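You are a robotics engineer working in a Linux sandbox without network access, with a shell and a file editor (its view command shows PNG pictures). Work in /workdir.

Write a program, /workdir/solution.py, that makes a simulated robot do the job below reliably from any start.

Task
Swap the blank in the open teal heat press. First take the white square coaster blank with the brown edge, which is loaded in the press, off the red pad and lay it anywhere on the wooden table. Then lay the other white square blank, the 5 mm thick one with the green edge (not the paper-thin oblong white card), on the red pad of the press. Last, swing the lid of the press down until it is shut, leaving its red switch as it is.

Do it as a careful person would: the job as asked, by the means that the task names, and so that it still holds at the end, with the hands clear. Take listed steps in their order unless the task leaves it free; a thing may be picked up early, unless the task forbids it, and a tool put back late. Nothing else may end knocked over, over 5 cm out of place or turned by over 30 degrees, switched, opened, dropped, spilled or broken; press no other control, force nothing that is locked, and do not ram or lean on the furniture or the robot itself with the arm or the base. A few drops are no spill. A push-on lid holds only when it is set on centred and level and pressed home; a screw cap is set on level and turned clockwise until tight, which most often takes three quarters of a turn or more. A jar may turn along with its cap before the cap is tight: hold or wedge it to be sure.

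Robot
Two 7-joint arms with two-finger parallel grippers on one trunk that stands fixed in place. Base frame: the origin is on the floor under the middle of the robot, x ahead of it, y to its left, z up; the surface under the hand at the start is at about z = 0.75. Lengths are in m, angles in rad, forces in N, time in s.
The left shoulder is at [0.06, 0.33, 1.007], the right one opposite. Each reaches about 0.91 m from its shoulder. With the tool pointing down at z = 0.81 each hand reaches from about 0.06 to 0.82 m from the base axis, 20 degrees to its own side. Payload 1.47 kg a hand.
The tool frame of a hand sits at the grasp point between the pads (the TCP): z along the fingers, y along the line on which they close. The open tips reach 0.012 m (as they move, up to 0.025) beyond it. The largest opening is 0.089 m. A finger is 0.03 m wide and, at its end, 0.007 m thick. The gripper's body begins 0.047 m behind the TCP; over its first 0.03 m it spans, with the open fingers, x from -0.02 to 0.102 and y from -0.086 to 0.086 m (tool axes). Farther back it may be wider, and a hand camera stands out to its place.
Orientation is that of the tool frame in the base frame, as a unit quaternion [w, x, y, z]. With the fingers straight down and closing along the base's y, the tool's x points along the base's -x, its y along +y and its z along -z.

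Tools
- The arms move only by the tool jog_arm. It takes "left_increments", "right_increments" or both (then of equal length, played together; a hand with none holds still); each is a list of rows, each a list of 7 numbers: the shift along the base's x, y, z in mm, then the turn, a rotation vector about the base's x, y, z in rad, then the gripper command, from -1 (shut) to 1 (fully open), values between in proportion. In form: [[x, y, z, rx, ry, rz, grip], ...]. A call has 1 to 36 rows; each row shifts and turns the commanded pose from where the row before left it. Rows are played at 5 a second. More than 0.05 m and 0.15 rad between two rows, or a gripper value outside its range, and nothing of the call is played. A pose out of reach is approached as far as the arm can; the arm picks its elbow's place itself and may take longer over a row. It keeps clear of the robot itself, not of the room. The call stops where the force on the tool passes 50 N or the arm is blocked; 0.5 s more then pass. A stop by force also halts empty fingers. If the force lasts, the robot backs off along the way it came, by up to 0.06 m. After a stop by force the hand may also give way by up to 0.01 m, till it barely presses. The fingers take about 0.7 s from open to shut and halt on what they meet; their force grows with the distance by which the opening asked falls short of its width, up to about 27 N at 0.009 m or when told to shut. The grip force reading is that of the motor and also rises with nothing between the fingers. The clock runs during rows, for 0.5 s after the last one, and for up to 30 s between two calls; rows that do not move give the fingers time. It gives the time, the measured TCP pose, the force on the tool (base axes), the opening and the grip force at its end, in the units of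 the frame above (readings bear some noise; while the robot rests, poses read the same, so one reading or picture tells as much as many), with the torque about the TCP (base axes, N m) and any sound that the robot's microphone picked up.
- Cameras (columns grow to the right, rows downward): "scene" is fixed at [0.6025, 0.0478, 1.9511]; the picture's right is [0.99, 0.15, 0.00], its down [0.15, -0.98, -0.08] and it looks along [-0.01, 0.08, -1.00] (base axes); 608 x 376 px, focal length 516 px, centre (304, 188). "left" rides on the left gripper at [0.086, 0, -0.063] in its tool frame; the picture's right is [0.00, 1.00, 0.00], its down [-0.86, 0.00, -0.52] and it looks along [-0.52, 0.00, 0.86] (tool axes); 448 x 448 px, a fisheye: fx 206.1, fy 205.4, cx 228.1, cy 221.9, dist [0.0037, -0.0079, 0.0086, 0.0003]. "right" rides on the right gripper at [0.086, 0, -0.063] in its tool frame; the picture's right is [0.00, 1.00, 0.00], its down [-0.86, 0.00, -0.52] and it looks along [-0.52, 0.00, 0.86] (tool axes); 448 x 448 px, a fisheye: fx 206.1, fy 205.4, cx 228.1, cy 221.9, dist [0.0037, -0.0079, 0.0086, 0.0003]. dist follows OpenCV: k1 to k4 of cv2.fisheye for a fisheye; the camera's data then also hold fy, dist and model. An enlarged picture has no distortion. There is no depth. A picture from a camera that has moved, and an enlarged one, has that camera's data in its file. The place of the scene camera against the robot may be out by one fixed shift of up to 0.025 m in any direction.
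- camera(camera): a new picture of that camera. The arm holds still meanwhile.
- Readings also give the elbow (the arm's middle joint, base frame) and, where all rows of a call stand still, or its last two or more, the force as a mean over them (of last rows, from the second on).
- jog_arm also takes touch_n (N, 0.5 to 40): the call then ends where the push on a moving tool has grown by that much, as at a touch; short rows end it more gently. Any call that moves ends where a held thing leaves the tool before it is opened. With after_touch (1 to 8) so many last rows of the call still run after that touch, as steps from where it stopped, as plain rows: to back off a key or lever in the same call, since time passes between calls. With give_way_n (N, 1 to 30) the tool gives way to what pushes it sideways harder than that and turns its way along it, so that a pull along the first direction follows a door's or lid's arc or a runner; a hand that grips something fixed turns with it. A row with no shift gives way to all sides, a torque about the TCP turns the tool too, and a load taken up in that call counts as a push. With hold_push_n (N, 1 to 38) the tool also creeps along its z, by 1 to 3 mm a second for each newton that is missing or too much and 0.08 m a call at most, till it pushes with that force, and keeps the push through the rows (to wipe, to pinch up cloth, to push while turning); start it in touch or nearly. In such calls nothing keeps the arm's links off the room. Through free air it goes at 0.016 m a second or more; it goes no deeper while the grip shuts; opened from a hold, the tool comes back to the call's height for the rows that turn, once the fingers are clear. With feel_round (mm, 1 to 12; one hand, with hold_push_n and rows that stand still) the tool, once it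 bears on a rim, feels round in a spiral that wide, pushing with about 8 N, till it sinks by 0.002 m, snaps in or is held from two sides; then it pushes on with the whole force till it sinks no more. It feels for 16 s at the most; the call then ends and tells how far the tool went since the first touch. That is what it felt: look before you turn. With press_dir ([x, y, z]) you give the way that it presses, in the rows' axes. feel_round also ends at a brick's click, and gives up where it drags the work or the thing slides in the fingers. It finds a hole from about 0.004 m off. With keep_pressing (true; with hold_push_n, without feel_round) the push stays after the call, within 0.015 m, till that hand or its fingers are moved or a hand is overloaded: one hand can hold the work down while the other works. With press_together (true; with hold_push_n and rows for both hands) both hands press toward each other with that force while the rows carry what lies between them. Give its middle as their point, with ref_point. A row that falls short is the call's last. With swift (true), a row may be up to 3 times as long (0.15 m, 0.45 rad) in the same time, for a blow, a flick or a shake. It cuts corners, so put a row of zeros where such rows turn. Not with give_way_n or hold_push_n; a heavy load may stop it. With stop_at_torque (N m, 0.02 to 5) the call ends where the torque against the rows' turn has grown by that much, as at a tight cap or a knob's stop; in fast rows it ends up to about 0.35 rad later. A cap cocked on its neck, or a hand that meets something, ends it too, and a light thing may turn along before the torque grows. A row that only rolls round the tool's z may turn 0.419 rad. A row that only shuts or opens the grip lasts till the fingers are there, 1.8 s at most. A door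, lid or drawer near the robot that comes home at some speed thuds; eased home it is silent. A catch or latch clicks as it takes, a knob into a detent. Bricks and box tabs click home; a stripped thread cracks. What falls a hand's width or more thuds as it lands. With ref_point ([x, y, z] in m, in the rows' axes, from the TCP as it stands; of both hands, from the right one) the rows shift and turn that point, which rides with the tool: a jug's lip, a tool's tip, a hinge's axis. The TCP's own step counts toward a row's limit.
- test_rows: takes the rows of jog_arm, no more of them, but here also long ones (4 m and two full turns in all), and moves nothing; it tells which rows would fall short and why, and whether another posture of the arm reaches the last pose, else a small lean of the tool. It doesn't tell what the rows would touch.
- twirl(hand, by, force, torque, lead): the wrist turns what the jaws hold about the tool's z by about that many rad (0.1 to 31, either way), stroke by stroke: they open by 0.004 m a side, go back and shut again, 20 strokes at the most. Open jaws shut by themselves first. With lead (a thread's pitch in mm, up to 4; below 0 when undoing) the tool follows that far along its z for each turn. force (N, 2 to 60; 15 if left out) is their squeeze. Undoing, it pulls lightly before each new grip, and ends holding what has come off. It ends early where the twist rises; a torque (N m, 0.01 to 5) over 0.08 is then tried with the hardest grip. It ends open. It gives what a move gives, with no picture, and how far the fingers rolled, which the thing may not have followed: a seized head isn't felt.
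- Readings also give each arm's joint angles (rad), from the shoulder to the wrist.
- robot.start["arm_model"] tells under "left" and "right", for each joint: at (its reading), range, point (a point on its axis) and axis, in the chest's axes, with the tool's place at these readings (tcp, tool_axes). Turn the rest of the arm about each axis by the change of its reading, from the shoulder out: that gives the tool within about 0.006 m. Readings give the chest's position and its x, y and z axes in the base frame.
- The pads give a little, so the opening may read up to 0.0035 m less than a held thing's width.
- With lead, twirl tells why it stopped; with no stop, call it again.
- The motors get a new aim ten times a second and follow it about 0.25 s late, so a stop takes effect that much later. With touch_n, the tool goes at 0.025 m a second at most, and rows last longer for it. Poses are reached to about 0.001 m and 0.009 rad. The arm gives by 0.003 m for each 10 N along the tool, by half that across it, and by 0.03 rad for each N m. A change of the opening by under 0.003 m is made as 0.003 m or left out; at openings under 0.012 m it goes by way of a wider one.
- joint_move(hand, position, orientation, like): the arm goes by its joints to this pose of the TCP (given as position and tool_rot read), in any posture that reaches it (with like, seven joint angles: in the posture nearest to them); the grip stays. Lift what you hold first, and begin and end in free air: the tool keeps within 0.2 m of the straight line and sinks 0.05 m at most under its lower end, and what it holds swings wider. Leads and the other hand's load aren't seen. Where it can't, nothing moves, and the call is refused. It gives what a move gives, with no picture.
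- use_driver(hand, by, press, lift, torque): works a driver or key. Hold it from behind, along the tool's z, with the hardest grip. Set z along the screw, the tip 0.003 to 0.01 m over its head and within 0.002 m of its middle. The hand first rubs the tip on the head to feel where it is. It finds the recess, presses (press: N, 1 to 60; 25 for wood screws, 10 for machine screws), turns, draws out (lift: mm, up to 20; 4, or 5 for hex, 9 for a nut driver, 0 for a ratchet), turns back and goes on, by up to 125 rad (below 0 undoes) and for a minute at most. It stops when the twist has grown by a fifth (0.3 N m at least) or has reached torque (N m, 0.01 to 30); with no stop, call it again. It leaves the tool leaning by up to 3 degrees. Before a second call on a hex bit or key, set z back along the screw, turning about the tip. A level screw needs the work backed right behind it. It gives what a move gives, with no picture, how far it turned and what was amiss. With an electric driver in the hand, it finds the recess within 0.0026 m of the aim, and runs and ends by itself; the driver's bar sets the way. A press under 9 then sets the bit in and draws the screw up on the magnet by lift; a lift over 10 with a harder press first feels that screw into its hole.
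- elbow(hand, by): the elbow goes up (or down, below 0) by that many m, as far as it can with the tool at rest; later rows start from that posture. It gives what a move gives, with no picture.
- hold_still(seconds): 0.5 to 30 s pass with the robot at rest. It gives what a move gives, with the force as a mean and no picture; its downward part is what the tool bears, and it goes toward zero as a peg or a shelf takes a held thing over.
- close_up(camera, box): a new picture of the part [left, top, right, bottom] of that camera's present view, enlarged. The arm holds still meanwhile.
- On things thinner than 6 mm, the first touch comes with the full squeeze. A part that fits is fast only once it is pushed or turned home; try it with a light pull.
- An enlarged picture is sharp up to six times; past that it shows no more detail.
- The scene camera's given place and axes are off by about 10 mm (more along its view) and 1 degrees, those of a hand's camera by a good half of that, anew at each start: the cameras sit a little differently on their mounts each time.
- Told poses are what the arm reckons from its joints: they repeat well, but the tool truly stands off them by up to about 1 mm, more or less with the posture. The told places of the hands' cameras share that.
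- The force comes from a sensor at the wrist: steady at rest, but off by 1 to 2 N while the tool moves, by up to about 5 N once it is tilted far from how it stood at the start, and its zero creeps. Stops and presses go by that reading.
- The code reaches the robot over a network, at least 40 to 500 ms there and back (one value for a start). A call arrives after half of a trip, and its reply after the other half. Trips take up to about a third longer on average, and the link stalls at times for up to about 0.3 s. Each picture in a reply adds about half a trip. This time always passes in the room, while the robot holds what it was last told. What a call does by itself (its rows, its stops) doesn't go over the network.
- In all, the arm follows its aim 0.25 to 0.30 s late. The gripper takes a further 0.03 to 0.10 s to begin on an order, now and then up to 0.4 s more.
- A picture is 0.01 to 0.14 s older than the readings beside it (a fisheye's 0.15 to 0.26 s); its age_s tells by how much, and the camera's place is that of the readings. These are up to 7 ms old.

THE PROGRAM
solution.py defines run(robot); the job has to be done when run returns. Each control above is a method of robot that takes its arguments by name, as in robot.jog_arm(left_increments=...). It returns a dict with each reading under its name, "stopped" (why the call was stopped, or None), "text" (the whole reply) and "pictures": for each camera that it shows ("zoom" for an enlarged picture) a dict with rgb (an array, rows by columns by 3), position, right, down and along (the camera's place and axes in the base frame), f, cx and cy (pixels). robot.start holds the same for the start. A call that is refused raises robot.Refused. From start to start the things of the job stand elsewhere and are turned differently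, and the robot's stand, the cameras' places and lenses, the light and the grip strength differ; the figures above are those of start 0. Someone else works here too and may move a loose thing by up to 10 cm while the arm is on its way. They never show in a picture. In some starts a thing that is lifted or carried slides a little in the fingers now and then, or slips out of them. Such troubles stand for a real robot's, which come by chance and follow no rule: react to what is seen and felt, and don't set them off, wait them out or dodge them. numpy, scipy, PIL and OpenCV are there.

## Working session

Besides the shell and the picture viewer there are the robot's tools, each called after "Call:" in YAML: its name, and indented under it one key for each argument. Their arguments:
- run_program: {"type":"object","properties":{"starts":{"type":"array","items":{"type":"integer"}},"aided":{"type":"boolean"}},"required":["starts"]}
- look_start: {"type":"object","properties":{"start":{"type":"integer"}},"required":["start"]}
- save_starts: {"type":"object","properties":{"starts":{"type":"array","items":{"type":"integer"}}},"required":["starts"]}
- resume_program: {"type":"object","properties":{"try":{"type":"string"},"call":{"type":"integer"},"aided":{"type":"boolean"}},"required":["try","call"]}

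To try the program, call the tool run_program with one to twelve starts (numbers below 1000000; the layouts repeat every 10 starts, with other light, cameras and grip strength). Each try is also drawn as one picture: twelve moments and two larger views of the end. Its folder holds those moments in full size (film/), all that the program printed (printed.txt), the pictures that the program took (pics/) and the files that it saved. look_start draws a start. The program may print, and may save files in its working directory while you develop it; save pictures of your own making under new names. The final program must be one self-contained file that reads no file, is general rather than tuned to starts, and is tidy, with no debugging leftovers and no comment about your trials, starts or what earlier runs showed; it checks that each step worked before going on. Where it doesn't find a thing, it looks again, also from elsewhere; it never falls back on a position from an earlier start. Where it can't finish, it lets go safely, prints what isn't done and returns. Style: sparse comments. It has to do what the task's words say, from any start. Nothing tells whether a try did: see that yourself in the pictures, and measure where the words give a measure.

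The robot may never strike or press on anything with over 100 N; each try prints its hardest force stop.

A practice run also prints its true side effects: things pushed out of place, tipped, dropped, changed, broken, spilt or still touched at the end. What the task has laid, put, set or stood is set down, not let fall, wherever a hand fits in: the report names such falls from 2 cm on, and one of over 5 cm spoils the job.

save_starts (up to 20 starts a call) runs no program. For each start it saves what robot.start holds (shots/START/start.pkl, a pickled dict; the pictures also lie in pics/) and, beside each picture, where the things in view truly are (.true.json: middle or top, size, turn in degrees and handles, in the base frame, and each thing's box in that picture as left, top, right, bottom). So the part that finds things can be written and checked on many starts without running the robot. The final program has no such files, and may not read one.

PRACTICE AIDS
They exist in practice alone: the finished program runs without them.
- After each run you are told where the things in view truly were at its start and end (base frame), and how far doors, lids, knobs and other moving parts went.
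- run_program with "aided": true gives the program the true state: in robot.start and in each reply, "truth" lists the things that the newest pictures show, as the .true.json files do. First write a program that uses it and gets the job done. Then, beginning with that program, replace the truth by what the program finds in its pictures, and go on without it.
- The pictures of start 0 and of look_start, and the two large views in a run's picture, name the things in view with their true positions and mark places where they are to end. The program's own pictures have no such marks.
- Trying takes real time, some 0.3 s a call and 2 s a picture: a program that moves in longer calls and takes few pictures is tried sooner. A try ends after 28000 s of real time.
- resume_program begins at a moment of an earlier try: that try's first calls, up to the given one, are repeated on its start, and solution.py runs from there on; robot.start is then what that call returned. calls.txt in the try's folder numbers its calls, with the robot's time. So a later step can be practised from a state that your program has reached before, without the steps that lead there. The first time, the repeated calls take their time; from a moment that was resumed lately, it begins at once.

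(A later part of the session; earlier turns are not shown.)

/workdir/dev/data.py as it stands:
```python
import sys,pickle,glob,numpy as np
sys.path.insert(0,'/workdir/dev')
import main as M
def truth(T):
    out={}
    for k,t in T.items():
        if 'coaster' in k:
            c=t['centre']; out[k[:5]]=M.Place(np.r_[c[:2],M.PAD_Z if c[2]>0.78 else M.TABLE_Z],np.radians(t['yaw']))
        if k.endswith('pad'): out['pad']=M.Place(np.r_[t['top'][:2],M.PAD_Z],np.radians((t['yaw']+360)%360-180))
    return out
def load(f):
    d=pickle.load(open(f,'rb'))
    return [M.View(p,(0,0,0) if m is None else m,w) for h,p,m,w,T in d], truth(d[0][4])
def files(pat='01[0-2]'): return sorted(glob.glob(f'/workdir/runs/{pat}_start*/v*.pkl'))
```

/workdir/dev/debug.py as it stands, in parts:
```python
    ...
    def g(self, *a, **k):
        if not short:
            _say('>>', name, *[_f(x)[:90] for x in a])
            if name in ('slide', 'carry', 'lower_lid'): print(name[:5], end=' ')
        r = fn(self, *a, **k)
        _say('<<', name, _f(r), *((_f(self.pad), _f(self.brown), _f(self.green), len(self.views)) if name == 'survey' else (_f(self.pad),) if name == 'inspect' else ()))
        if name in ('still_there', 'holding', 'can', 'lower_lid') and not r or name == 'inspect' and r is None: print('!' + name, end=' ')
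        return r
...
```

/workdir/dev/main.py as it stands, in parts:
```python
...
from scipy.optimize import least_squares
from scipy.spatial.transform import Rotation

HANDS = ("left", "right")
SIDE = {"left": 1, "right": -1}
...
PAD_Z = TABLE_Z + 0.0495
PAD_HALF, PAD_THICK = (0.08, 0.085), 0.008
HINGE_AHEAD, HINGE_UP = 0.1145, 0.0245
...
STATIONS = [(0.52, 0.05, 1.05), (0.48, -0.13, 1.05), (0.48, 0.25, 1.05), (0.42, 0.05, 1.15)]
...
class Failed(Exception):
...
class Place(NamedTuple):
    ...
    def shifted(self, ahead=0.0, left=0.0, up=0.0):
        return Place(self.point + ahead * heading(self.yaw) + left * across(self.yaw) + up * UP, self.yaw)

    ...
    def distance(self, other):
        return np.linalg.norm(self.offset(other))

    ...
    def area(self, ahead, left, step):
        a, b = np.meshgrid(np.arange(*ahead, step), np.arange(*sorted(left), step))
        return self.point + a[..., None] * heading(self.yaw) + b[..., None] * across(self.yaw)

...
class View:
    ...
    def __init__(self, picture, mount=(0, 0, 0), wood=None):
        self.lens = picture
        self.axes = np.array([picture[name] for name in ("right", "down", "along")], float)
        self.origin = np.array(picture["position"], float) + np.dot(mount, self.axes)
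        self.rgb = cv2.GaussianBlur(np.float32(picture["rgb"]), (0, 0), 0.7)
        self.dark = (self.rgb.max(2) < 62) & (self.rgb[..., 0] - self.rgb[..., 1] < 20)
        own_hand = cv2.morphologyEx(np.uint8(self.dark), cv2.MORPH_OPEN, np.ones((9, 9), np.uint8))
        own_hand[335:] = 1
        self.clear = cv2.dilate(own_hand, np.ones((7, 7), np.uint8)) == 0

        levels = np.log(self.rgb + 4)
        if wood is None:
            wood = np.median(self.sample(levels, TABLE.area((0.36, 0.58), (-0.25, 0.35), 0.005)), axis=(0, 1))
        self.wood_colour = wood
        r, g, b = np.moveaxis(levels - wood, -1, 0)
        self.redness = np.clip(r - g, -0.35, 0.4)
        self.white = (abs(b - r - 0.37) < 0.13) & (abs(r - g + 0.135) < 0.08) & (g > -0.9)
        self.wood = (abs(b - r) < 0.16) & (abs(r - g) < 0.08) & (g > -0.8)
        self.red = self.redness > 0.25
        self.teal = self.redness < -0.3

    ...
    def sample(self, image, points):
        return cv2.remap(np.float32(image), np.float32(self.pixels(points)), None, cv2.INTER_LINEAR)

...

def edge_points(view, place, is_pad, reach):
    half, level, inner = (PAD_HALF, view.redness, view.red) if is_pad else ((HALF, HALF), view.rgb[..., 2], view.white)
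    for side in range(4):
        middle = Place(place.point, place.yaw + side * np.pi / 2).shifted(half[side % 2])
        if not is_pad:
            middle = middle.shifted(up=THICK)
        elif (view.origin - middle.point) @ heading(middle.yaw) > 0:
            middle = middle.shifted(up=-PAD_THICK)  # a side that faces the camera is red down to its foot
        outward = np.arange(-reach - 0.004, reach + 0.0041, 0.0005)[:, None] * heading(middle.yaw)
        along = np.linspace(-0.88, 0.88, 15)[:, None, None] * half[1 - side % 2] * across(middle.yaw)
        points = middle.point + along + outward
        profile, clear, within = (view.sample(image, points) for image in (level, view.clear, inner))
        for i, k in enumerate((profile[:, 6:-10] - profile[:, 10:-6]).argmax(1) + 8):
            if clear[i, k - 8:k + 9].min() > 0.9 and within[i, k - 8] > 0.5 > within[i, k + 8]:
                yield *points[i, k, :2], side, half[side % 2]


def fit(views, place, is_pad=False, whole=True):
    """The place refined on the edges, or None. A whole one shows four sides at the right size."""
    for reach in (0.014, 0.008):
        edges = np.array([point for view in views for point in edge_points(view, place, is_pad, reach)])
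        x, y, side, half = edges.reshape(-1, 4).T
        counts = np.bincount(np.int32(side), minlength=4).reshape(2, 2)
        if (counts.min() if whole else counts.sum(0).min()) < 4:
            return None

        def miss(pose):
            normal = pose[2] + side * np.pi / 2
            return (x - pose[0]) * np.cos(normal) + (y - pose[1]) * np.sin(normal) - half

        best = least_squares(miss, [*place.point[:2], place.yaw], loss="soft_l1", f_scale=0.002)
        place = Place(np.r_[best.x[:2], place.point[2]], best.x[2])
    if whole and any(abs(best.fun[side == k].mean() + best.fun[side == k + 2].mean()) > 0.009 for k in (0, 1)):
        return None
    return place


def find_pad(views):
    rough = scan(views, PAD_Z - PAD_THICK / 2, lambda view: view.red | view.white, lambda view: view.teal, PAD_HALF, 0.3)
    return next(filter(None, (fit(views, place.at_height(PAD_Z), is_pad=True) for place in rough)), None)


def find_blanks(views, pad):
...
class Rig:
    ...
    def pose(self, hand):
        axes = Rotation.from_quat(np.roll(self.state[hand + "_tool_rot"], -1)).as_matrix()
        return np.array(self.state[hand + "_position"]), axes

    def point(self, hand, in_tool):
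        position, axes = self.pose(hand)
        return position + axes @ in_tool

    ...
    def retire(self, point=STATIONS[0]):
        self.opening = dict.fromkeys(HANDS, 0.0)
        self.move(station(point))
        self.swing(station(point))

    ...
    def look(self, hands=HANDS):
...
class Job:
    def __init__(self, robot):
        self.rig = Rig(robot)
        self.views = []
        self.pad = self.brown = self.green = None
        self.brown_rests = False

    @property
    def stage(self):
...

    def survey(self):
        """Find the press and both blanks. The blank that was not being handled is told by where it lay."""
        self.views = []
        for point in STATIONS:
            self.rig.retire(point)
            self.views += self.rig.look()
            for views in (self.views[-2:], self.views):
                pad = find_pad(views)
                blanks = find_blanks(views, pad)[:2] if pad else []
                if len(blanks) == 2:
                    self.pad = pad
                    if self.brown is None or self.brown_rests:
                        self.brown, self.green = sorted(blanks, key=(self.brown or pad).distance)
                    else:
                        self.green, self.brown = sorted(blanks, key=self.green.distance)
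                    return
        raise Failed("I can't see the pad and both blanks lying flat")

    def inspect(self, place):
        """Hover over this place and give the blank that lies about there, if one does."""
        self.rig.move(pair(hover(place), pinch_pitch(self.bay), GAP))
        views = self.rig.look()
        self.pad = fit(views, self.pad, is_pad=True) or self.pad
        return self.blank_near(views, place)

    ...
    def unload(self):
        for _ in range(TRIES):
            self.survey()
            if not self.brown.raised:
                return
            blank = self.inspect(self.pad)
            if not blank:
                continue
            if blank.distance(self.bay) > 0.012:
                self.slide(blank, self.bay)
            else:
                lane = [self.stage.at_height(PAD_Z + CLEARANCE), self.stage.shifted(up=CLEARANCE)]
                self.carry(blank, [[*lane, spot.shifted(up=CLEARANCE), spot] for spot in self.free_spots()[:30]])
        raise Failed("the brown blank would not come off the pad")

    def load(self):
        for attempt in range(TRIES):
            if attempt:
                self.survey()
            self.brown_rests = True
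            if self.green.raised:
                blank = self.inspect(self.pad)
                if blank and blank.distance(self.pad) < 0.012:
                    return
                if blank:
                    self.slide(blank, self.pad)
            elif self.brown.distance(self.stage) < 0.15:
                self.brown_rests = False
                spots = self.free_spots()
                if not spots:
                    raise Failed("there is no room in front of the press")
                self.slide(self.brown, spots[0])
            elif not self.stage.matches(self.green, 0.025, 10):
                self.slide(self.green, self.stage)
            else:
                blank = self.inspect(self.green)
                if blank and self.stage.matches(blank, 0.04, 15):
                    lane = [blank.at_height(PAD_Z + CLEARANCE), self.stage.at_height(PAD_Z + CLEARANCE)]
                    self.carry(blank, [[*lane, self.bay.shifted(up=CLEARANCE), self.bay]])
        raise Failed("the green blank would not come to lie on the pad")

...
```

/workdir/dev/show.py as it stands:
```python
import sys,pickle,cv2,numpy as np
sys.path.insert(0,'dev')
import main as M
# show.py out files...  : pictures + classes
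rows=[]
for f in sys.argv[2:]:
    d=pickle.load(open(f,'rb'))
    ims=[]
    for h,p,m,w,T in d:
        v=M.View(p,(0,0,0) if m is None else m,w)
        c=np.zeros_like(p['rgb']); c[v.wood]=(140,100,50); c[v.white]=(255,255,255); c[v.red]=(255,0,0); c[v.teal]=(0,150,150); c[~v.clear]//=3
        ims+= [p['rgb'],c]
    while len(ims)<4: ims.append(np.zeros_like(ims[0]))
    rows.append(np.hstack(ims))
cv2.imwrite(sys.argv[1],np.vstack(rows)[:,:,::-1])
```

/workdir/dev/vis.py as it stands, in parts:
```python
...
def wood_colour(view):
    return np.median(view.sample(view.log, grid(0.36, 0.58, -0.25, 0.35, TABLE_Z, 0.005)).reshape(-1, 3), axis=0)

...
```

```bash
cd /workdir && python3 - <<'EOF'
import re
s=open('dev/main.py').read()
s=s.replace('''        self.white = (abs(b - r - 0.37) < 0.13) & (abs(r - g + 0.135) < 0.08) & (g > -0.9)
        self.wood = (abs(b - r) < 0.16) & (abs(r - g) < 0.08) & (g > -0.8)
''','''        burnt = (self.rgb[..., 0] > 245) & (self.rgb[..., 1] > 190)  # red is the first to clip
        self.white = (abs(b - g - 0.27) < 0.14) & (burnt | (abs(r - g + 0.135) < 0.07)) & (g > -0.9)
        self.wood = (abs(b - g) < 0.13) & (burnt | (abs(r - g) < 0.08)) & (g > -0.8)
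''')
open('dev/main.py','w').write(s)
EOF
cat > /tmp/ev.py <<'EOF'
import sys; sys.path.insert(0,'/workdir/dev')
from data import *
from multiprocessing import Pool
import os,cv2
cv2.setNumThreads(1)
np.set_printoptions(precision=3,suppress=True,linewidth=200)
def feats(views,b):
    out=[]
    top=b.shifted(up=M.THICK); pts=top.area((-.033,.034),(-.033,.034),0.003)
    for v in views:
        c=v.sample(v.clear,pts)>0.9
        if c.mean()<0.5: continue
        x=np.log(v.sample(v.rgb[...,2],pts)[c]+4)
        out.append((v.sample(v.white,pts)[c].mean(),np.percentile(x,90)-np.percentile(x,10),np.median(x)-v.wood_colour[2]))
    return np.array(out).ravel()
def one(f):
    views,T=load(f); res=[]
    if views[0].origin[2]<0.93: return res
    if int(f[-6:-4])==max(int(g[-6:-4]) for g in glob.glob(os.path.dirname(f)+'/v*.pkl')) and '012_' not in f: return res
    survey=len(views)==2 and views[0].origin[2]>1.08
    pad=M.find_pad(views) if survey else T['pad']
    if survey: res.append(('pad',f,None if pad is None else pad.distance(T['pad'])))
    pad=pad or T['pad']
    B=M.find_blanks(views,pad)
    used=set()
    for k in ('brown','green'):
        if k not in T: continue
        n=[i for i,b in enumerate(B) if b.distance(T[k])<0.025 and b.raised==T[k].raised]
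        used|=set(n)
        mid=np.mean([v.origin for v in views],0); near=np.linalg.norm((mid-T[k].point)[:2])<0.17
        if n: res.append(('ok',f,k,survey,B[n[0]].distance(T[k]),feats(views,B[n[0]])))
        elif survey or near: res.append(('miss',f,k,survey,T[k].point))
    for i,b in enumerate(B):
        if i not in used: res.append(('false',f,b.point,feats(views,b)))
    return res
if __name__=='__main__':
    with Pool(os.cpu_count()) as p: R=[x for r in p.map(one,files(sys.argv[1] if len(sys.argv)>1 else '01[0-2]')) for x in r]
    pads=[r for r in R if r[0]=='pad']; print('pads',len(pads),'missed',[r[1][-21:] for r in pads if r[2] is None],'err',np.percentile([r[2] for r in pads if r[2] is not None],[50,95,100]))
    ok=[r for r in R if r[0]=='ok']
    for s in (True,False): print('ok',s,sum(r[3]==s for r in ok),np.percentile([r[4] for r in ok if r[3]==s],[50,95,100]))
    F=[r[5].reshape(-1,3) for r in ok if len(r[5])]
    print('min white',np.percentile([f[:,0].min() for f in F],[0,1,5,50]),'max spread',np.percentile([f[:,1].max() for f in F],[50,95,99,100]),'min spread',np.percentile([f[:,1].min() for f in F],[50,95,99,100]),'min level',np.percentile([f[:,2].min() for f in F],[0,1,5,50]))
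    for r in R:
        if r[0] in('miss','false'): print(r[0],r[1][-19:],*r[2:])
EOF
nproc; time python3 /tmp/ev.py
```

```text
2
pads 110 missed ['s/011_start23/v00.pkl', 's/011_start23/v06.pkl', 's/011_start23/v11.pkl', 's/011_start23/v16.pkl', 's/011_start23/v20.pkl', 's/011_start23/v25.pkl', 's/012_start31/v02.pkl', 's/012_start31/v03.pkl'] err [0.004 0.007 0.011]
ok True 217 [0.004 0.009 0.018]
ok False 137 [0.003 0.008 0.014]
min white [0.814 0.896 0.985 1.   ] max spread [0.044 0.135 0.214 0.522] min spread [0.028 0.089 0.149 0.17 ] min level [0.09  0.142 0.211 0.444]
false /010_start2/v00.pkl [0.79  0.383 0.75 ] [ 0.808  0.364  0.058  0.922  0.318 -0.097]
false /010_start2/v04.pkl [0.789 0.382 0.75 ] [ 0.8    0.356  0.108  0.965  0.328 -0.077]
false /010_start2/v07.pkl [0.79  0.384 0.75 ] [ 0.772  0.378  0.082  0.931  0.299 -0.148]
false /010_start8/v00.pkl [0.811 0.443 0.75 ] [0.977 0.149 0.382 0.985 0.391 0.286]
false /010_start8/v04.pkl [0.81  0.442 0.75 ] [0.979 0.152 0.314 0.977 0.405 0.241]
false /010_start8/v08.pkl [0.81  0.442 0.75 ] [0.977 0.141 0.188 0.987 0.39  0.242]
false /010_start8/v11.pkl [0.81  0.442 0.75 ] [0.971 0.137 0.312 0.983 0.378 0.27 ]
false /010_start8/v15.pkl [0.808 0.441 0.75 ] [0.987 0.139 0.367 0.986 0.355 0.181]
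false /010_start8/v19.pkl [0.808 0.443 0.75 ] [0.971 0.153 0.326 0.99  0.342 0.203]
false 011_start21/v00.pkl [0.813 0.398 0.75 ] [ 0.786  0.366  0.021  0.894  0.311 -0.061]
false 011_start21/v04.pkl [0.818 0.414 0.75 ] [ 0.845  0.256 -0.076]
false 011_start21/v08.pkl [0.813 0.397 0.75 ] [ 0.765  0.384 -0.001  0.903  0.36  -0.181]
false 011_start22/v00.pkl [0.793 0.382 0.75 ] [0.944 0.232 0.234 0.955 0.264 0.091]
false 011_start22/v03.pkl [0.797 0.381 0.75 ] [0.95  0.242 0.251 0.968 0.303 0.105]
false 011_start22/v07.pkl [0.796 0.382 0.75 ] [0.956 0.229 0.238 0.976 0.285 0.169]
false 011_start22/v11.pkl [0.793 0.381 0.75 ] [0.961 0.219 0.205 0.956 0.275 0.141]
false 011_start22/v14.pkl [0.793 0.382 0.75 ] [0.938 0.236 0.242 0.953 0.257 0.073]
false 011_start22/v15.pkl [0.797 0.381 0.75 ] [0.829 0.259 0.242 0.955 0.208 0.051]
false 011_start22/v18.pkl [0.794 0.381 0.75 ] [0.954 0.235 0.286 0.962 0.266 0.136]
false 011_start23/v04.pkl [0.844 0.312 0.75 ] [0.971 0.198 0.257 0.882 0.494 0.023]
false 011_start23/v16.pkl [0.843 0.312 0.75 ] [0.958 0.193 0.302 0.876 0.488 0.073]
false 011_start23/v20.pkl [0.843 0.313 0.75 ] [0.968 0.201 0.317 0.898 0.451 0.021]
false 011_start24/v00.pkl [0.828 0.4   0.75 ] [ 0.826  0.303 -0.009  0.935  0.219 -0.062]
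false 011_start24/v04.pkl [0.829 0.402 0.75 ] [ 0.839  0.304 -0.043  0.959  0.228 -0.048]
false 011_start25/v00.pkl [0.852 0.315 0.75 ] [ 0.686  0.345 -0.02   0.902  0.305 -0.125]
false 011_start25/v04.pkl [0.849 0.316 0.75 ] [ 0.703  0.357 -0.064  0.88   0.297 -0.135]
false 011_start25/v11.pkl [0.85  0.311 0.75 ] [ 0.758  0.342 -0.038  0.888  0.275 -0.112]
miss 011_start26/v05.pkl brown False [0.557 0.318 0.75 ]
false 011_start27/v00.pkl [0.769 0.419 0.75 ] [ 0.828  0.357  0.128  0.908  0.298 -0.035]
false 011_start27/v04.pkl [0.77 0.42 0.75] [ 0.808  0.358  0.011  0.856  0.273 -0.078]
false 011_start27/v07.pkl [0.77  0.419 0.75 ] [0.829 0.342 0.014 0.892 0.295 0.048]
false 011_start27/v08.pkl [0.775 0.419 0.75 ] [0.735 0.397 0.043 0.914 0.261 0.041]
false 011_start27/v11.pkl [0.77 0.42 0.75] [0.84  0.352 0.015 0.92  0.288 0.009]
false 011_start28/v00.pkl [0.802 0.427 0.75 ] [0.971 0.165 0.317 0.944 0.331 0.278]
false 011_start28/v04.pkl [0.803 0.427 0.75 ] [0.962 0.171 0.262 0.951 0.319 0.303]
false 011_start28/v07.pkl [0.804 0.428 0.75 ] [0.967 0.178 0.277 0.957 0.326 0.357]
false 011_start28/v11.pkl [0.807 0.428 0.75 ] [0.975 0.184 0.38  0.964 0.327 0.458]
false 011_start28/v15.pkl [0.808 0.429 0.75 ] [0.966 0.18  0.281 0.966 0.323 0.335]
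false 011_start29/v07.pkl [0.814 0.184 0.75 ] [ 0.867  0.346  0.049  0.899  0.249 -0.005]
false 011_start29/v14.pkl [0.816 0.185 0.75 ] [0.87  0.352 0.095 0.918 0.281 0.002]
false 012_start30/v00.pkl [0.762 0.48  0.75 ] [ 0.819  0.325  0.031  0.937  0.225 -0.021]
false 012_start30/v03.pkl [0.762 0.481 0.75 ] [0.877 0.291 0.051 0.942 0.207 0.103]
false 012_start31/v00.pkl [0.816 0.398 0.75 ] [ 0.826  0.374  0.001  0.879  0.299 -0.156]
false 012_start31/v03.pkl [0.817 0.397 0.75 ] [ 0.907  0.314  0.068  0.91   0.356 -0.213]
false 012_start31/v05.pkl [0.811 0.398 0.75 ] [ 0.771  0.41   0.093  0.822  0.287 -0.118]
false 012_start32/v05.pkl [0.801 0.38  0.75 ] [ 0.688  0.437 -0.05   0.903  0.246 -0.013]
false 012_start33/v02.pkl [0.845 0.314 0.75 ] [0.975 0.349 0.031 0.984 0.218 0.062]
miss 012_start34/v02.pkl green True [ 0.403 -0.19   0.75 ]
false 012_start35/v03.pkl [0.839 0.308 0.75 ] [ 0.759  0.318 -0.105  0.9    0.251  0.086]
false 012_start36/v00.pkl [0.831 0.387 0.75 ] [0.884 0.214 0.174 0.948 0.346 0.055]
false 012_start36/v02.pkl [0.834 0.383 0.75 ] [ 0.894  0.289 -0.018  0.909  0.412  0.151]
false 012_start36/v05.pkl [0.826 0.388 0.75 ] [0.791 0.281 0.148 0.957 0.268 0.116]
false 012_start37/v00.pkl [0.769 0.412 0.75 ] [0.847 0.351 0.187 0.938 0.278 0.022]
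false 012_start37/v03.pkl [0.766 0.411 0.75 ] [0.904 0.266 0.055 0.942 0.248 0.008]
false 012_start38/v00.pkl [0.81  0.436 0.75 ] [0.928 0.275 0.093 0.945 0.28  0.011]
false 012_start38/v02.pkl [0.81  0.429 0.75 ] [0.946 0.309 0.058 0.918 0.337 0.065]
false 012_start38/v03.pkl [0.806 0.436 0.75 ] [0.954 0.247 0.139 0.94  0.225 0.085]
false 012_start38/v05.pkl [0.806 0.433 0.75 ] [0.817 0.301 0.093 0.967 0.201 0.073]
false 012_start39/v01.pkl [0.817 0.194 0.75 ] [0.95  0.241 0.065 0.972 0.283 0.072]
false 012_start39/v02.pkl [0.819 0.181 0.75 ] [ 0.918  0.374 -0.029  0.971  0.209  0.262]
false 012_start39/v05.pkl [0.812 0.194 0.75 ] [0.855 0.272 0.174 0.965 0.187 0.2  ]
miss 012_start41/v02.pkl green True [ 0.344 -0.154  0.75 ]
false 012_start44/v00.pkl [0.825 0.408 0.75 ] [0.952 0.177 0.171 0.972 0.254 0.145]
miss 012_start44/v02.pkl green True [ 0.403 -0.19   0.75 ]
false 012_start44/v02.pkl [0.827 0.402 0.75 ] [0.963 0.301 0.046 0.957 0.249 0.177]
false 012_start44/v03.pkl [0.827 0.409 0.75 ] [0.981 0.193 0.164 0.967 0.272 0.157]
false 012_start44/v05.pkl [0.823 0.407 0.75 ] [0.903 0.22  0.175 0.966 0.211 0.222]
real	1m17.207s
user	2m28.591s
sys	0m1.881s
```

```bash
cd /workdir && python3 dev/show.py /tmp/a.png runs/011_start23/v00.pkl runs/012_start31/v02.pkl
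```

```text
(no output)
```

View /tmp/a.png

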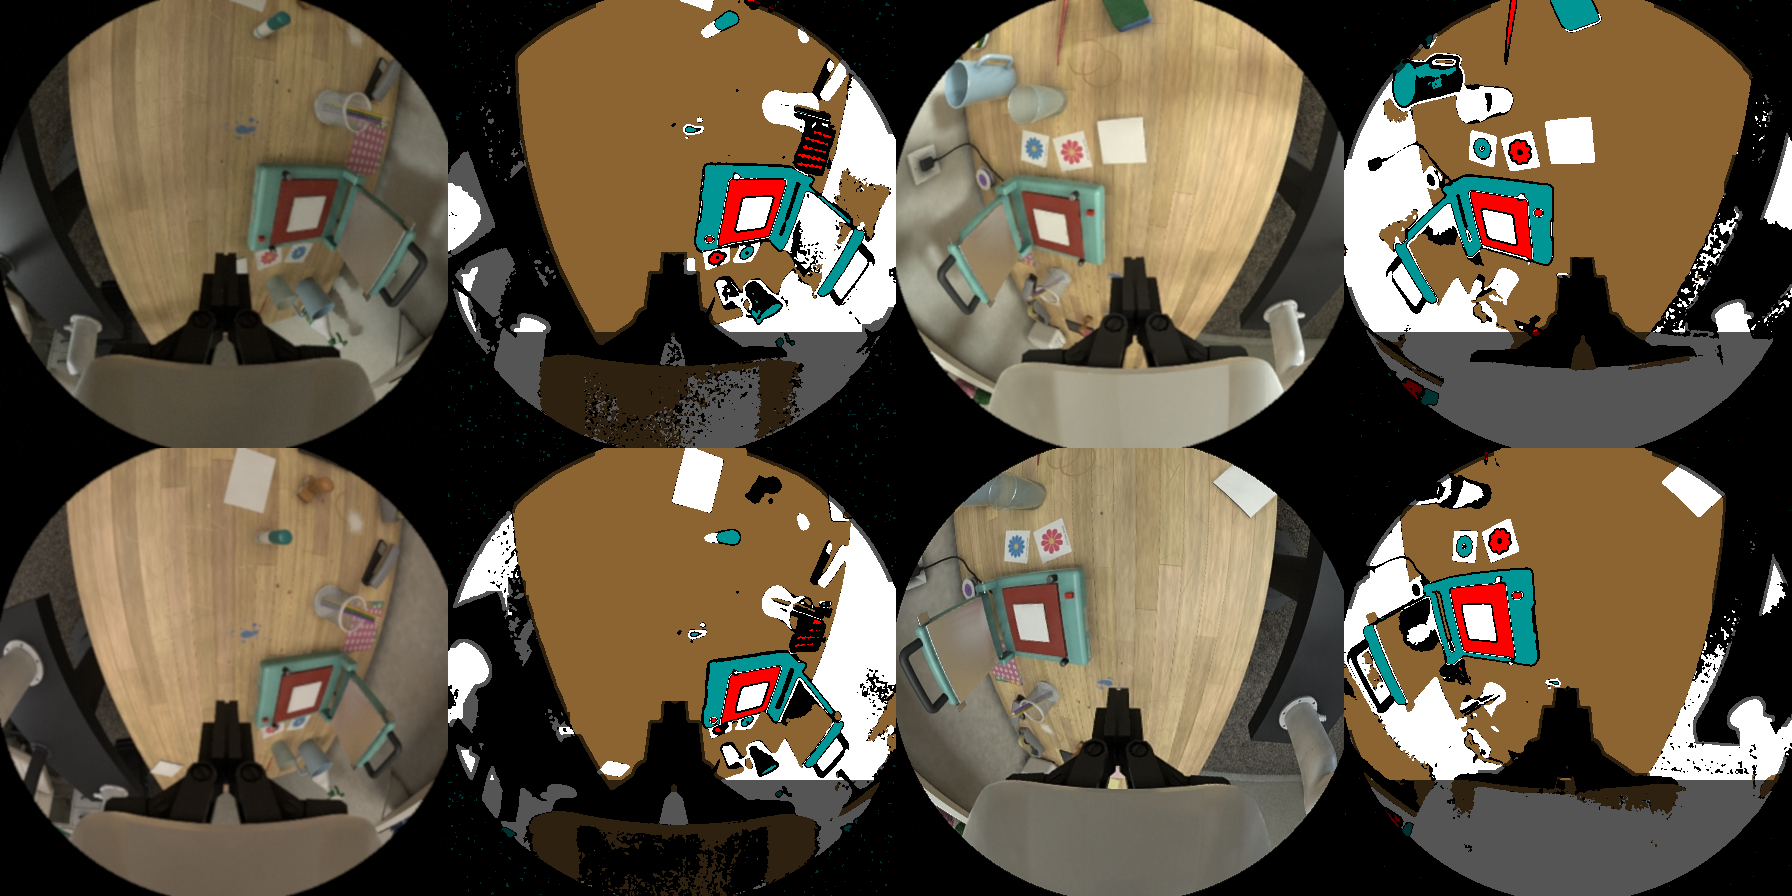

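```bash
cd /workdir && cat > /tmp/ev2.py <<'EOF'
import sys; sys.path.insert(0,'/workdir/dev')
from data import *
from multiprocessing import Pool
import os,cv2,pickle
cv2.setNumThreads(1)
from scipy.optimize import least_squares
def q(views,place,is_pad):
    out=[]
    for v in views:
        e=np.array(list(M.edge_points(v,place,is_pad,0.012))).reshape(-1,4); x,y,side,half=e.T
        n=place.yaw+side*np.pi/2; r=(x-place.point[0])*np.cos(n)+(y-place.point[1])*np.sin(n)-half
        wob=[];mean=[]
        for k in range(4):
            s=side==k
            if s.sum()>=4:
                t=-(x[s]-place.point[0])*np.sin(n[s])+(y[s]-place.point[1])*np.cos(n[s])
                wob+=list(r[s]-np.polyval(np.polyfit(t,r[s],1),t)); mean.append(r[s].mean())
            else: mean.append(np.nan)
        wob=np.abs(wob)
        out.append((len(x),(wob<0.0012).sum() if len(wob) else 0,1000*np.median(wob) if len(wob) else np.nan,1000*(mean[0]+mean[2]),1000*(mean[1]+mean[3])))
    return np.array(out)
def one(f):
    views,T=load(f); res=[]
    if views[0].origin[2]<0.93: return res
    if int(f[-6:-4])==max(int(g[-6:-4]) for g in glob.glob(os.path.dirname(f)+'/v*.pkl')) and '012_' not in f: return res
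    survey=len(views)==2 and views[0].origin[2]>1.08
    pad=M.fit(views,T['pad'],True,False)
    if pad: res.append(('pad',f,survey,q(views,pad,True)))
    for b in M.find_blanks(views,T['pad']):
        good=any(b.distance(T[k])<0.025 for k in('brown','green') if k in T)
        res.append(('ok' if good else 'false',f,survey,q(views,b,False)))
    return res
if __name__=='__main__':
    with Pool(2) as p: R=[x for r in p.map(one,files()) for x in r]
    pickle.dump(R,open('/tmp/R2.pkl','wb'))
    np.set_printoptions(precision=2,suppress=True,linewidth=200)
    Q=[0,1,5,50,95,99,100]
    for kind in('pad','ok','false'):
      for s in(True,False):
        A=[r[3] for r in R if r[0]==kind and r[2]==s]; print(kind,s,len(A))
        print('  best straight count',np.percentile([a[:,1].max() for a in A],Q))
        print('  best wobble',np.percentile([np.nanmin(a[:,2]) for a in A],Q))
        print('  size f',np.nanpercentile([np.nanmean(a[:,3]) for a in A],Q),' l',np.nanpercentile([np.nanmean(a[:,4]) for a in A],Q))
EOF
python3 -W ignore /tmp/ev2.py
```

```text
pad True 110
  best straight count [32.   36.18 42.45 51.5  57.   58.91 59.  ]
  best wobble [0.17 0.3  0.33 0.48 0.69 0.77 0.78]
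  size f [-10.34  -9.71  -8.85  -5.29  -1.22  -0.27   0.33]  l [-10.9  -10.26  -9.48  -6.51  -2.64  -0.35   0.43]
pad False 77
  best straight count [23.   23.76 39.8  51.   54.2  56.24 57.  ]
  best wobble [0.07 0.07 0.11 0.23 0.49 0.57 0.73]
  size f [-10.15  -9.7   -8.55  -2.42   1.91   2.27   2.32]  l [-11.62 -11.42  -8.16  -3.47   1.01   2.63   2.95]
ok True 217
  best straight count [31.   34.16 40.6  57.   60.   60.   60.  ]
  best wobble [0.14 0.14 0.17 0.37 0.59 0.7  0.78]
  size f [-3.06 -2.89 -1.7  -0.06  2.11  3.4   3.85]  l [-4.66 -2.92 -2.3  -0.56  1.09  1.85  2.77]
ok False 137
  best straight count [34.  36.  46.8 59.  60.  60.  60. ]
  best wobble [0.   0.05 0.08 0.16 0.44 0.52 0.6 ]
  size f [-3.72 -3.12 -2.25  0.3   2.46  3.9   4.76]  l [-4.07 -3.55 -2.72 -0.17  2.23  2.93  3.56]
false True 55
  best straight count [ 5.    5.    6.7  12.   17.   19.46 20.  ]
  best wobble [0.47 0.53 0.8  1.66 2.68 2.72 2.75]
  size f [-11.29 -11.11  -9.55  -3.67   0.91   2.97   4.17]  l [-12.1  -11.89 -11.54  -8.87  -3.69  -1.76  -1.74]
false False 8
  best straight count [ 6.    6.14  6.7   9.5  12.95 13.79 14.  ]
  best wobble [1.46 1.46 1.47 2.09 2.59 2.63 2.64]
  size f [-7.9  -7.73 -7.04 -4.27 -0.32  0.02  0.1 ]  l [-9.55 -9.52 -9.41 -8.76 -6.26 -6.07 -6.02]
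```

```bash
cd /workdir && python3 - <<'EOF'
s=open('dev/main.py').read()
old=s[s.index("        for i, k in enumerate((profile[:, 6:-10]"):s.index("def fit(")]
new='''        steps = (profile[:, 6:-10] - profile[:, 10:-6]).argmax(1) + 8
        found = [i for i, k in enumerate(steps)
                 if clear[i, k - 8:k + 9].min() > 0.9 and within[i, k - 8] > 0.5 > within[i, k + 8]]
        if len(found) >= 4:
            slope, start, _, _ = theilslopes(steps[found], found, method="joint")
            straight = [i for i in found if abs(start + slope * i - steps[i]) < 2.6]
            if len(straight) >= 0.7 * len(found):
                yield from ((*points[i, steps[i], :2], side, half[side % 2]) for i in straight)


'''
s=s.replace(old,new)
s=s.replace("from scipy.spatial.transform import Rotation\n","from scipy.spatial.transform import Rotation\nfrom scipy.stats import theilslopes\n")
s=s.replace("PAD_HALF, PAD_THICK = (0.08, 0.085), 0.008","PAD_HALF, PAD_THICK = (0.078, 0.083), 0.008")
s=s.replace("if (counts.min() if whole else counts.sum(0).min()) < 4:","if counts.min() < 6 if whole else counts.sum(0).min() < 4:")
s=s.replace("def edge_points(view, place, is_pad, reach):\n",'def edge_points(view, place, is_pad, reach):\n    """Points on those sides of the place that show as straight edges."""\n')
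open('dev/main.py','w').write(s)
EOF
python3 -c "import scipy;print(scipy.__version__)"; python3 -W ignore /tmp/ev.py
```

```text
1.16.1
pads 110 missed ['ns/010_start8/v00.pkl', 'ns/010_start8/v08.pkl', 's/011_start21/v03.pkl', 's/011_start21/v04.pkl', 's/011_start23/v00.pkl', 's/011_start23/v04.pkl', 's/011_start23/v06.pkl', 's/011_start23/v16.pkl', 's/011_start23/v17.pkl', 's/011_start23/v20.pkl', 's/011_start23/v25.pkl', 's/011_start25/v07.pkl', 's/011_start29/v00.pkl', 's/012_start30/v02.pkl', 's/012_start31/v03.pkl', 's/012_start32/v03.pkl', 's/012_start33/v00.pkl', 's/012_start33/v03.pkl', 's/012_start34/v02.pkl', 's/012_start34/v03.pkl', 's/012_start35/v03.pkl', 's/012_start36/v03.pkl', 's/012_start37/v02.pkl', 's/012_start37/v03.pkl', 's/012_start39/v01.pkl', 's/012_start39/v02.pkl', 's/012_start41/v03.pkl', 's/012_start44/v01.pkl', 's/012_start44/v03.pkl'] err [0.004 0.007 0.011]
ok True 205 [0.004 0.009 0.011]
ok False 130 [0.003 0.008 0.014]
min white [0.847 0.909 0.98  1.   ] max spread [0.045 0.135 0.215 0.323] min spread [0.029 0.093 0.152 0.17 ] min level [0.09  0.142 0.21  0.443]
miss 011_start21/v03.pkl brown True [0.793 0.132 0.799]
miss 011_start23/v00.pkl brown True [0.782 0.067 0.799]
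miss 011_start23/v05.pkl brown False [0.752 0.065 0.799]
miss 011_start26/v05.pkl brown False [0.557 0.318 0.75 ]
miss 012_start31/v02.pkl green True [ 0.344 -0.154  0.75 ]
miss 012_start32/v03.pkl brown True [0.742 0.125 0.799]
miss 012_start33/v00.pkl brown True [0.782 0.067 0.799]
miss 012_start34/v02.pkl green True [ 0.403 -0.19   0.75 ]
miss 012_start34/v03.pkl brown True [0.794 0.145 0.799]
miss 012_start35/v02.pkl brown True [0.766 0.063 0.799]
miss 012_start35/v03.pkl brown True [0.766 0.063 0.799]
miss 012_start36/v03.pkl brown True [0.784 0.139 0.799]
miss 012_start38/v03.pkl brown True [0.787 0.175 0.799]
miss 012_start39/v03.pkl brown True [ 0.734 -0.063  0.799]
miss 012_start41/v02.pkl green True [ 0.344 -0.154  0.75 ]
miss 012_start44/v01.pkl brown True [0.794 0.145 0.799]
miss 012_start44/v02.pkl green True [ 0.403 -0.19   0.75 ]
```

```bash
cd /workdir && python3 - <<'EOF'
s=open('dev/main.py').read()
old=s[s.index("        if len(found) >= 4:"):s.index("def find_pad(")]
new='''        if len(found) >= 3:
            wobble = steps[found] - np.polyval(np.polyfit(found, steps[found], 1), found)
            yield from ((*points[i, steps[i], :2], side, half[side % 2], abs(w) < 2.4) for i, w in zip(found, wobble))


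def fit(views, place, is_pad=False, whole=True):
    """The place refined on the edges, or None. A whole one shows four straight sides at the right size."""
    for reach in (0.014, 0.008):
        edges = [np.reshape(list(edge_points(view, place, is_pad, reach)), (-1, 5)) for view in views]
        x, y, side, half, _ = np.vstack(edges).T
        counts = np.bincount(np.int32(side), minlength=4).reshape(2, 2)
        if (counts.min() if whole else counts.sum(0).min()) < 4:
            return None

        def miss(pose):
            normal = pose[2] + side * np.pi / 2
            return (x - pose[0]) * np.cos(normal) + (y - pose[1]) * np.sin(normal) - half

        best = least_squares(miss, [*place.point[:2], place.yaw], loss="soft_l1", f_scale=0.002)
        place = Place(np.r_[best.x[:2], place.point[2]], best.x[2])
    if not whole:
        return place
    oversize = max(abs(best.fun[side == k].mean() + best.fun[side == k + 2].mean()) for k in (0, 1))
    straight = max(points[:, 4].sum() for points in edges)
    return place if oversize < (0.014 if is_pad else 0.008) and straight >= 27 else None


'''
s=s.replace(old,new)
s=s.replace("from scipy.stats import theilslopes\n","")
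s=s.replace('"""Points on those sides of the place that show as straight edges."""','"""Edge points near the sides of the place: x, y, side, its distance from the middle, and whether in line."""')
open('dev/main.py','w').write(s)
EOF
python3 -W ignore /tmp/ev.py; python3 dev/show.py /tmp/a.png runs/011_start23/v05.pkl
```

```text
pads 110 missed [] err [0.004 0.007 0.01 ]
ok True 217 [0.004 0.008 0.018]
ok False 135 [0.003 0.008 0.014]
min white [0.814 0.896 0.983 1.   ] max spread [0.044 0.136 0.214 0.522] min spread [0.028 0.09  0.149 0.17 ] min level [0.09  0.142 0.211 0.444]
miss 011_start26/v05.pkl brown False [0.557 0.318 0.75 ]
miss 012_start34/v02.pkl green True [ 0.403 -0.19   0.75 ]
miss 012_start41/v02.pkl green True [ 0.344 -0.154  0.75 ]
miss 012_start44/v02.pkl green True [ 0.403 -0.19   0.75 ]
```

View /tmp/a.png

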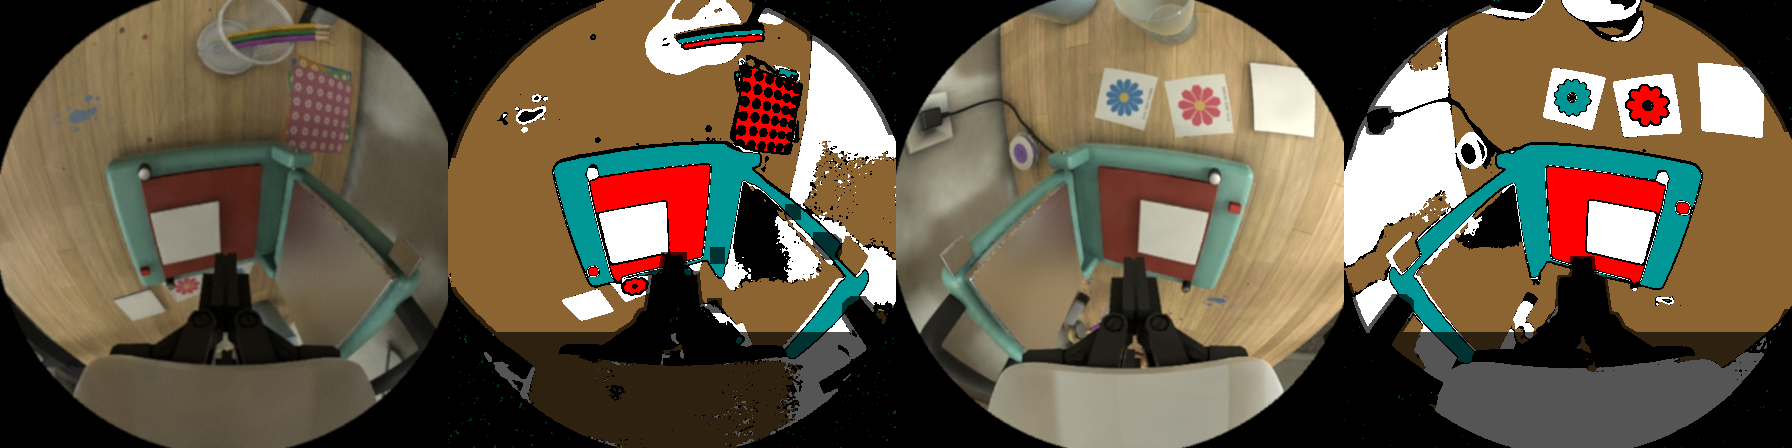

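```bash
cd /workdir && python3 - <<'EOF'
s=open('dev/main.py').read()
old=s[s.index("    def survey(self):"):s.index("    def inspect(self, place):")]
new='''    def survey(self):
        """Find the press and both blanks. The blank that was not being handled is told by where it lay."""
        self.views = []
        for point in STATIONS:
            self.rig.retire(point)
            self.views += self.rig.look()
            for views in (self.views[-2:], self.views):
                pad = find_pad(views)
                if not pad:
                    continue
                last = (self.brown or pad) if self.brown_rests else self.green
                blanks = sorted(find_blanks(views, pad), key=lambda b: (b.raised != last.raised, last.distance(b)))
                if len(blanks) == 2 and blanks[0].raised == last.raised and blanks[0].distance(last) < 0.15:
                    self.pad = pad
                    self.brown, self.green = blanks if self.brown_rests else blanks[::-1]
                    return
        raise Failed("I can't see the pad and both blanks lying flat")

'''
s=s.replace(old,new)
s=s.replace("        self.brown_rests = False\n\n    @property","        self.brown_rests = True\n\n    @property")
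s=s.replace('''            self.survey()
            if not self.brown.raised:
''','''            self.survey()
            self.brown_rests = False
            if not self.brown.raised:
''')
open('dev/main.py','w').write(s)
EOF
cat dev/main.py dev/debug.py > solution.py
cat > dev/rep.py <<'EOF'
# rep.py runprefix : one line per run with the final truth from the log
import sys,glob,re,numpy as np
for d in sorted(glob.glob(f'/workdir/runs/{sys.argv[1]}_start*')):
    L=open(d+'/log.txt').read().split('\n')
    looks=[l for l in L if l.startswith('   look')]
    g=lambda l,k:np.array(eval(re.search(k+r'\s+(\[.*?\])',l).group(1)))
    l=looks[-2]
    F=[np.array([float(x) for x in m.split()]) for l2 in L for m in re.findall(r'F\[(.*?)\]',l2)]
    try: print(d[-12:],'green-pad mm',np.round(1000*(g(l,'green')-g(l,'heat'))),'brown',g(l,'brown'),'pad moved',np.round(1000*(g(looks[-1],'heat')-g(looks[0],'heat'))),'Fmax',round(max(map(np.linalg.norm,F)),1),'surveys',sum(x.startswith('<< survey') for x in L),'multi',sum(x.startswith('<< survey') and not x.endswith(' 2') for x in L))
    except Exception as e: print(d,e)
EOF
python3 dev/rep.py 011
```

```text
/011_start20 green-pad mm [4. 2. 3.] brown [ 0.546 -0.019  0.752] pad moved [-1.  0.  0.] Fmax 12.1 surveys 4 multi 0
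/011_start21 green-pad mm [-421. -298.  -47.] brown [0.769 0.146 0.802] pad moved [0. 0. 0.] Fmax 9.7 surveys 3 multi 1
/011_start22 green-pad mm [7. 0. 3.] brown [0.521 0.308 0.752] pad moved [0. 0. 0.] Fmax 12.5 surveys 6 multi 0
/011_start23 green-pad mm [-5. -5.  3.] brown [0.565 0.258 0.752] pad moved [0. 0. 0.] Fmax 10.4 surveys 7 multi 6
/011_start24 green-pad mm [-375. -243.  -47.] brown [0.556 0.305 0.752] pad moved [0. 0. 0.] Fmax 7.3 surveys 3 multi 0
/011_start25 green-pad mm [0. 0. 3.] brown [0.562 0.27  0.752] pad moved [0. 0. 0.] Fmax 11.2 surveys 4 multi 0
/011_start26 green-pad mm [-4. -1.  3.] brown [0.557 0.318 0.752] pad moved [-1.  0.  0.] Fmax 10.0 surveys 4 multi 0
/011_start27 green-pad mm [6. 0. 3.] brown [ 0.533 -0.036  0.752] pad moved [0. 0. 0.] Fmax 13.5 surveys 4 multi 0
/011_start28 green-pad mm [1. 5. 3.] brown [0.543 0.327 0.752] pad moved [ 0. -1.  0.] Fmax 11.3 surveys 5 multi 0
/011_start29 green-pad mm [3. 3. 3.] brown [0.527 0.138 0.752] pad moved [0. 0. 0.] Fmax 11.6 surveys 5 multi 0
```

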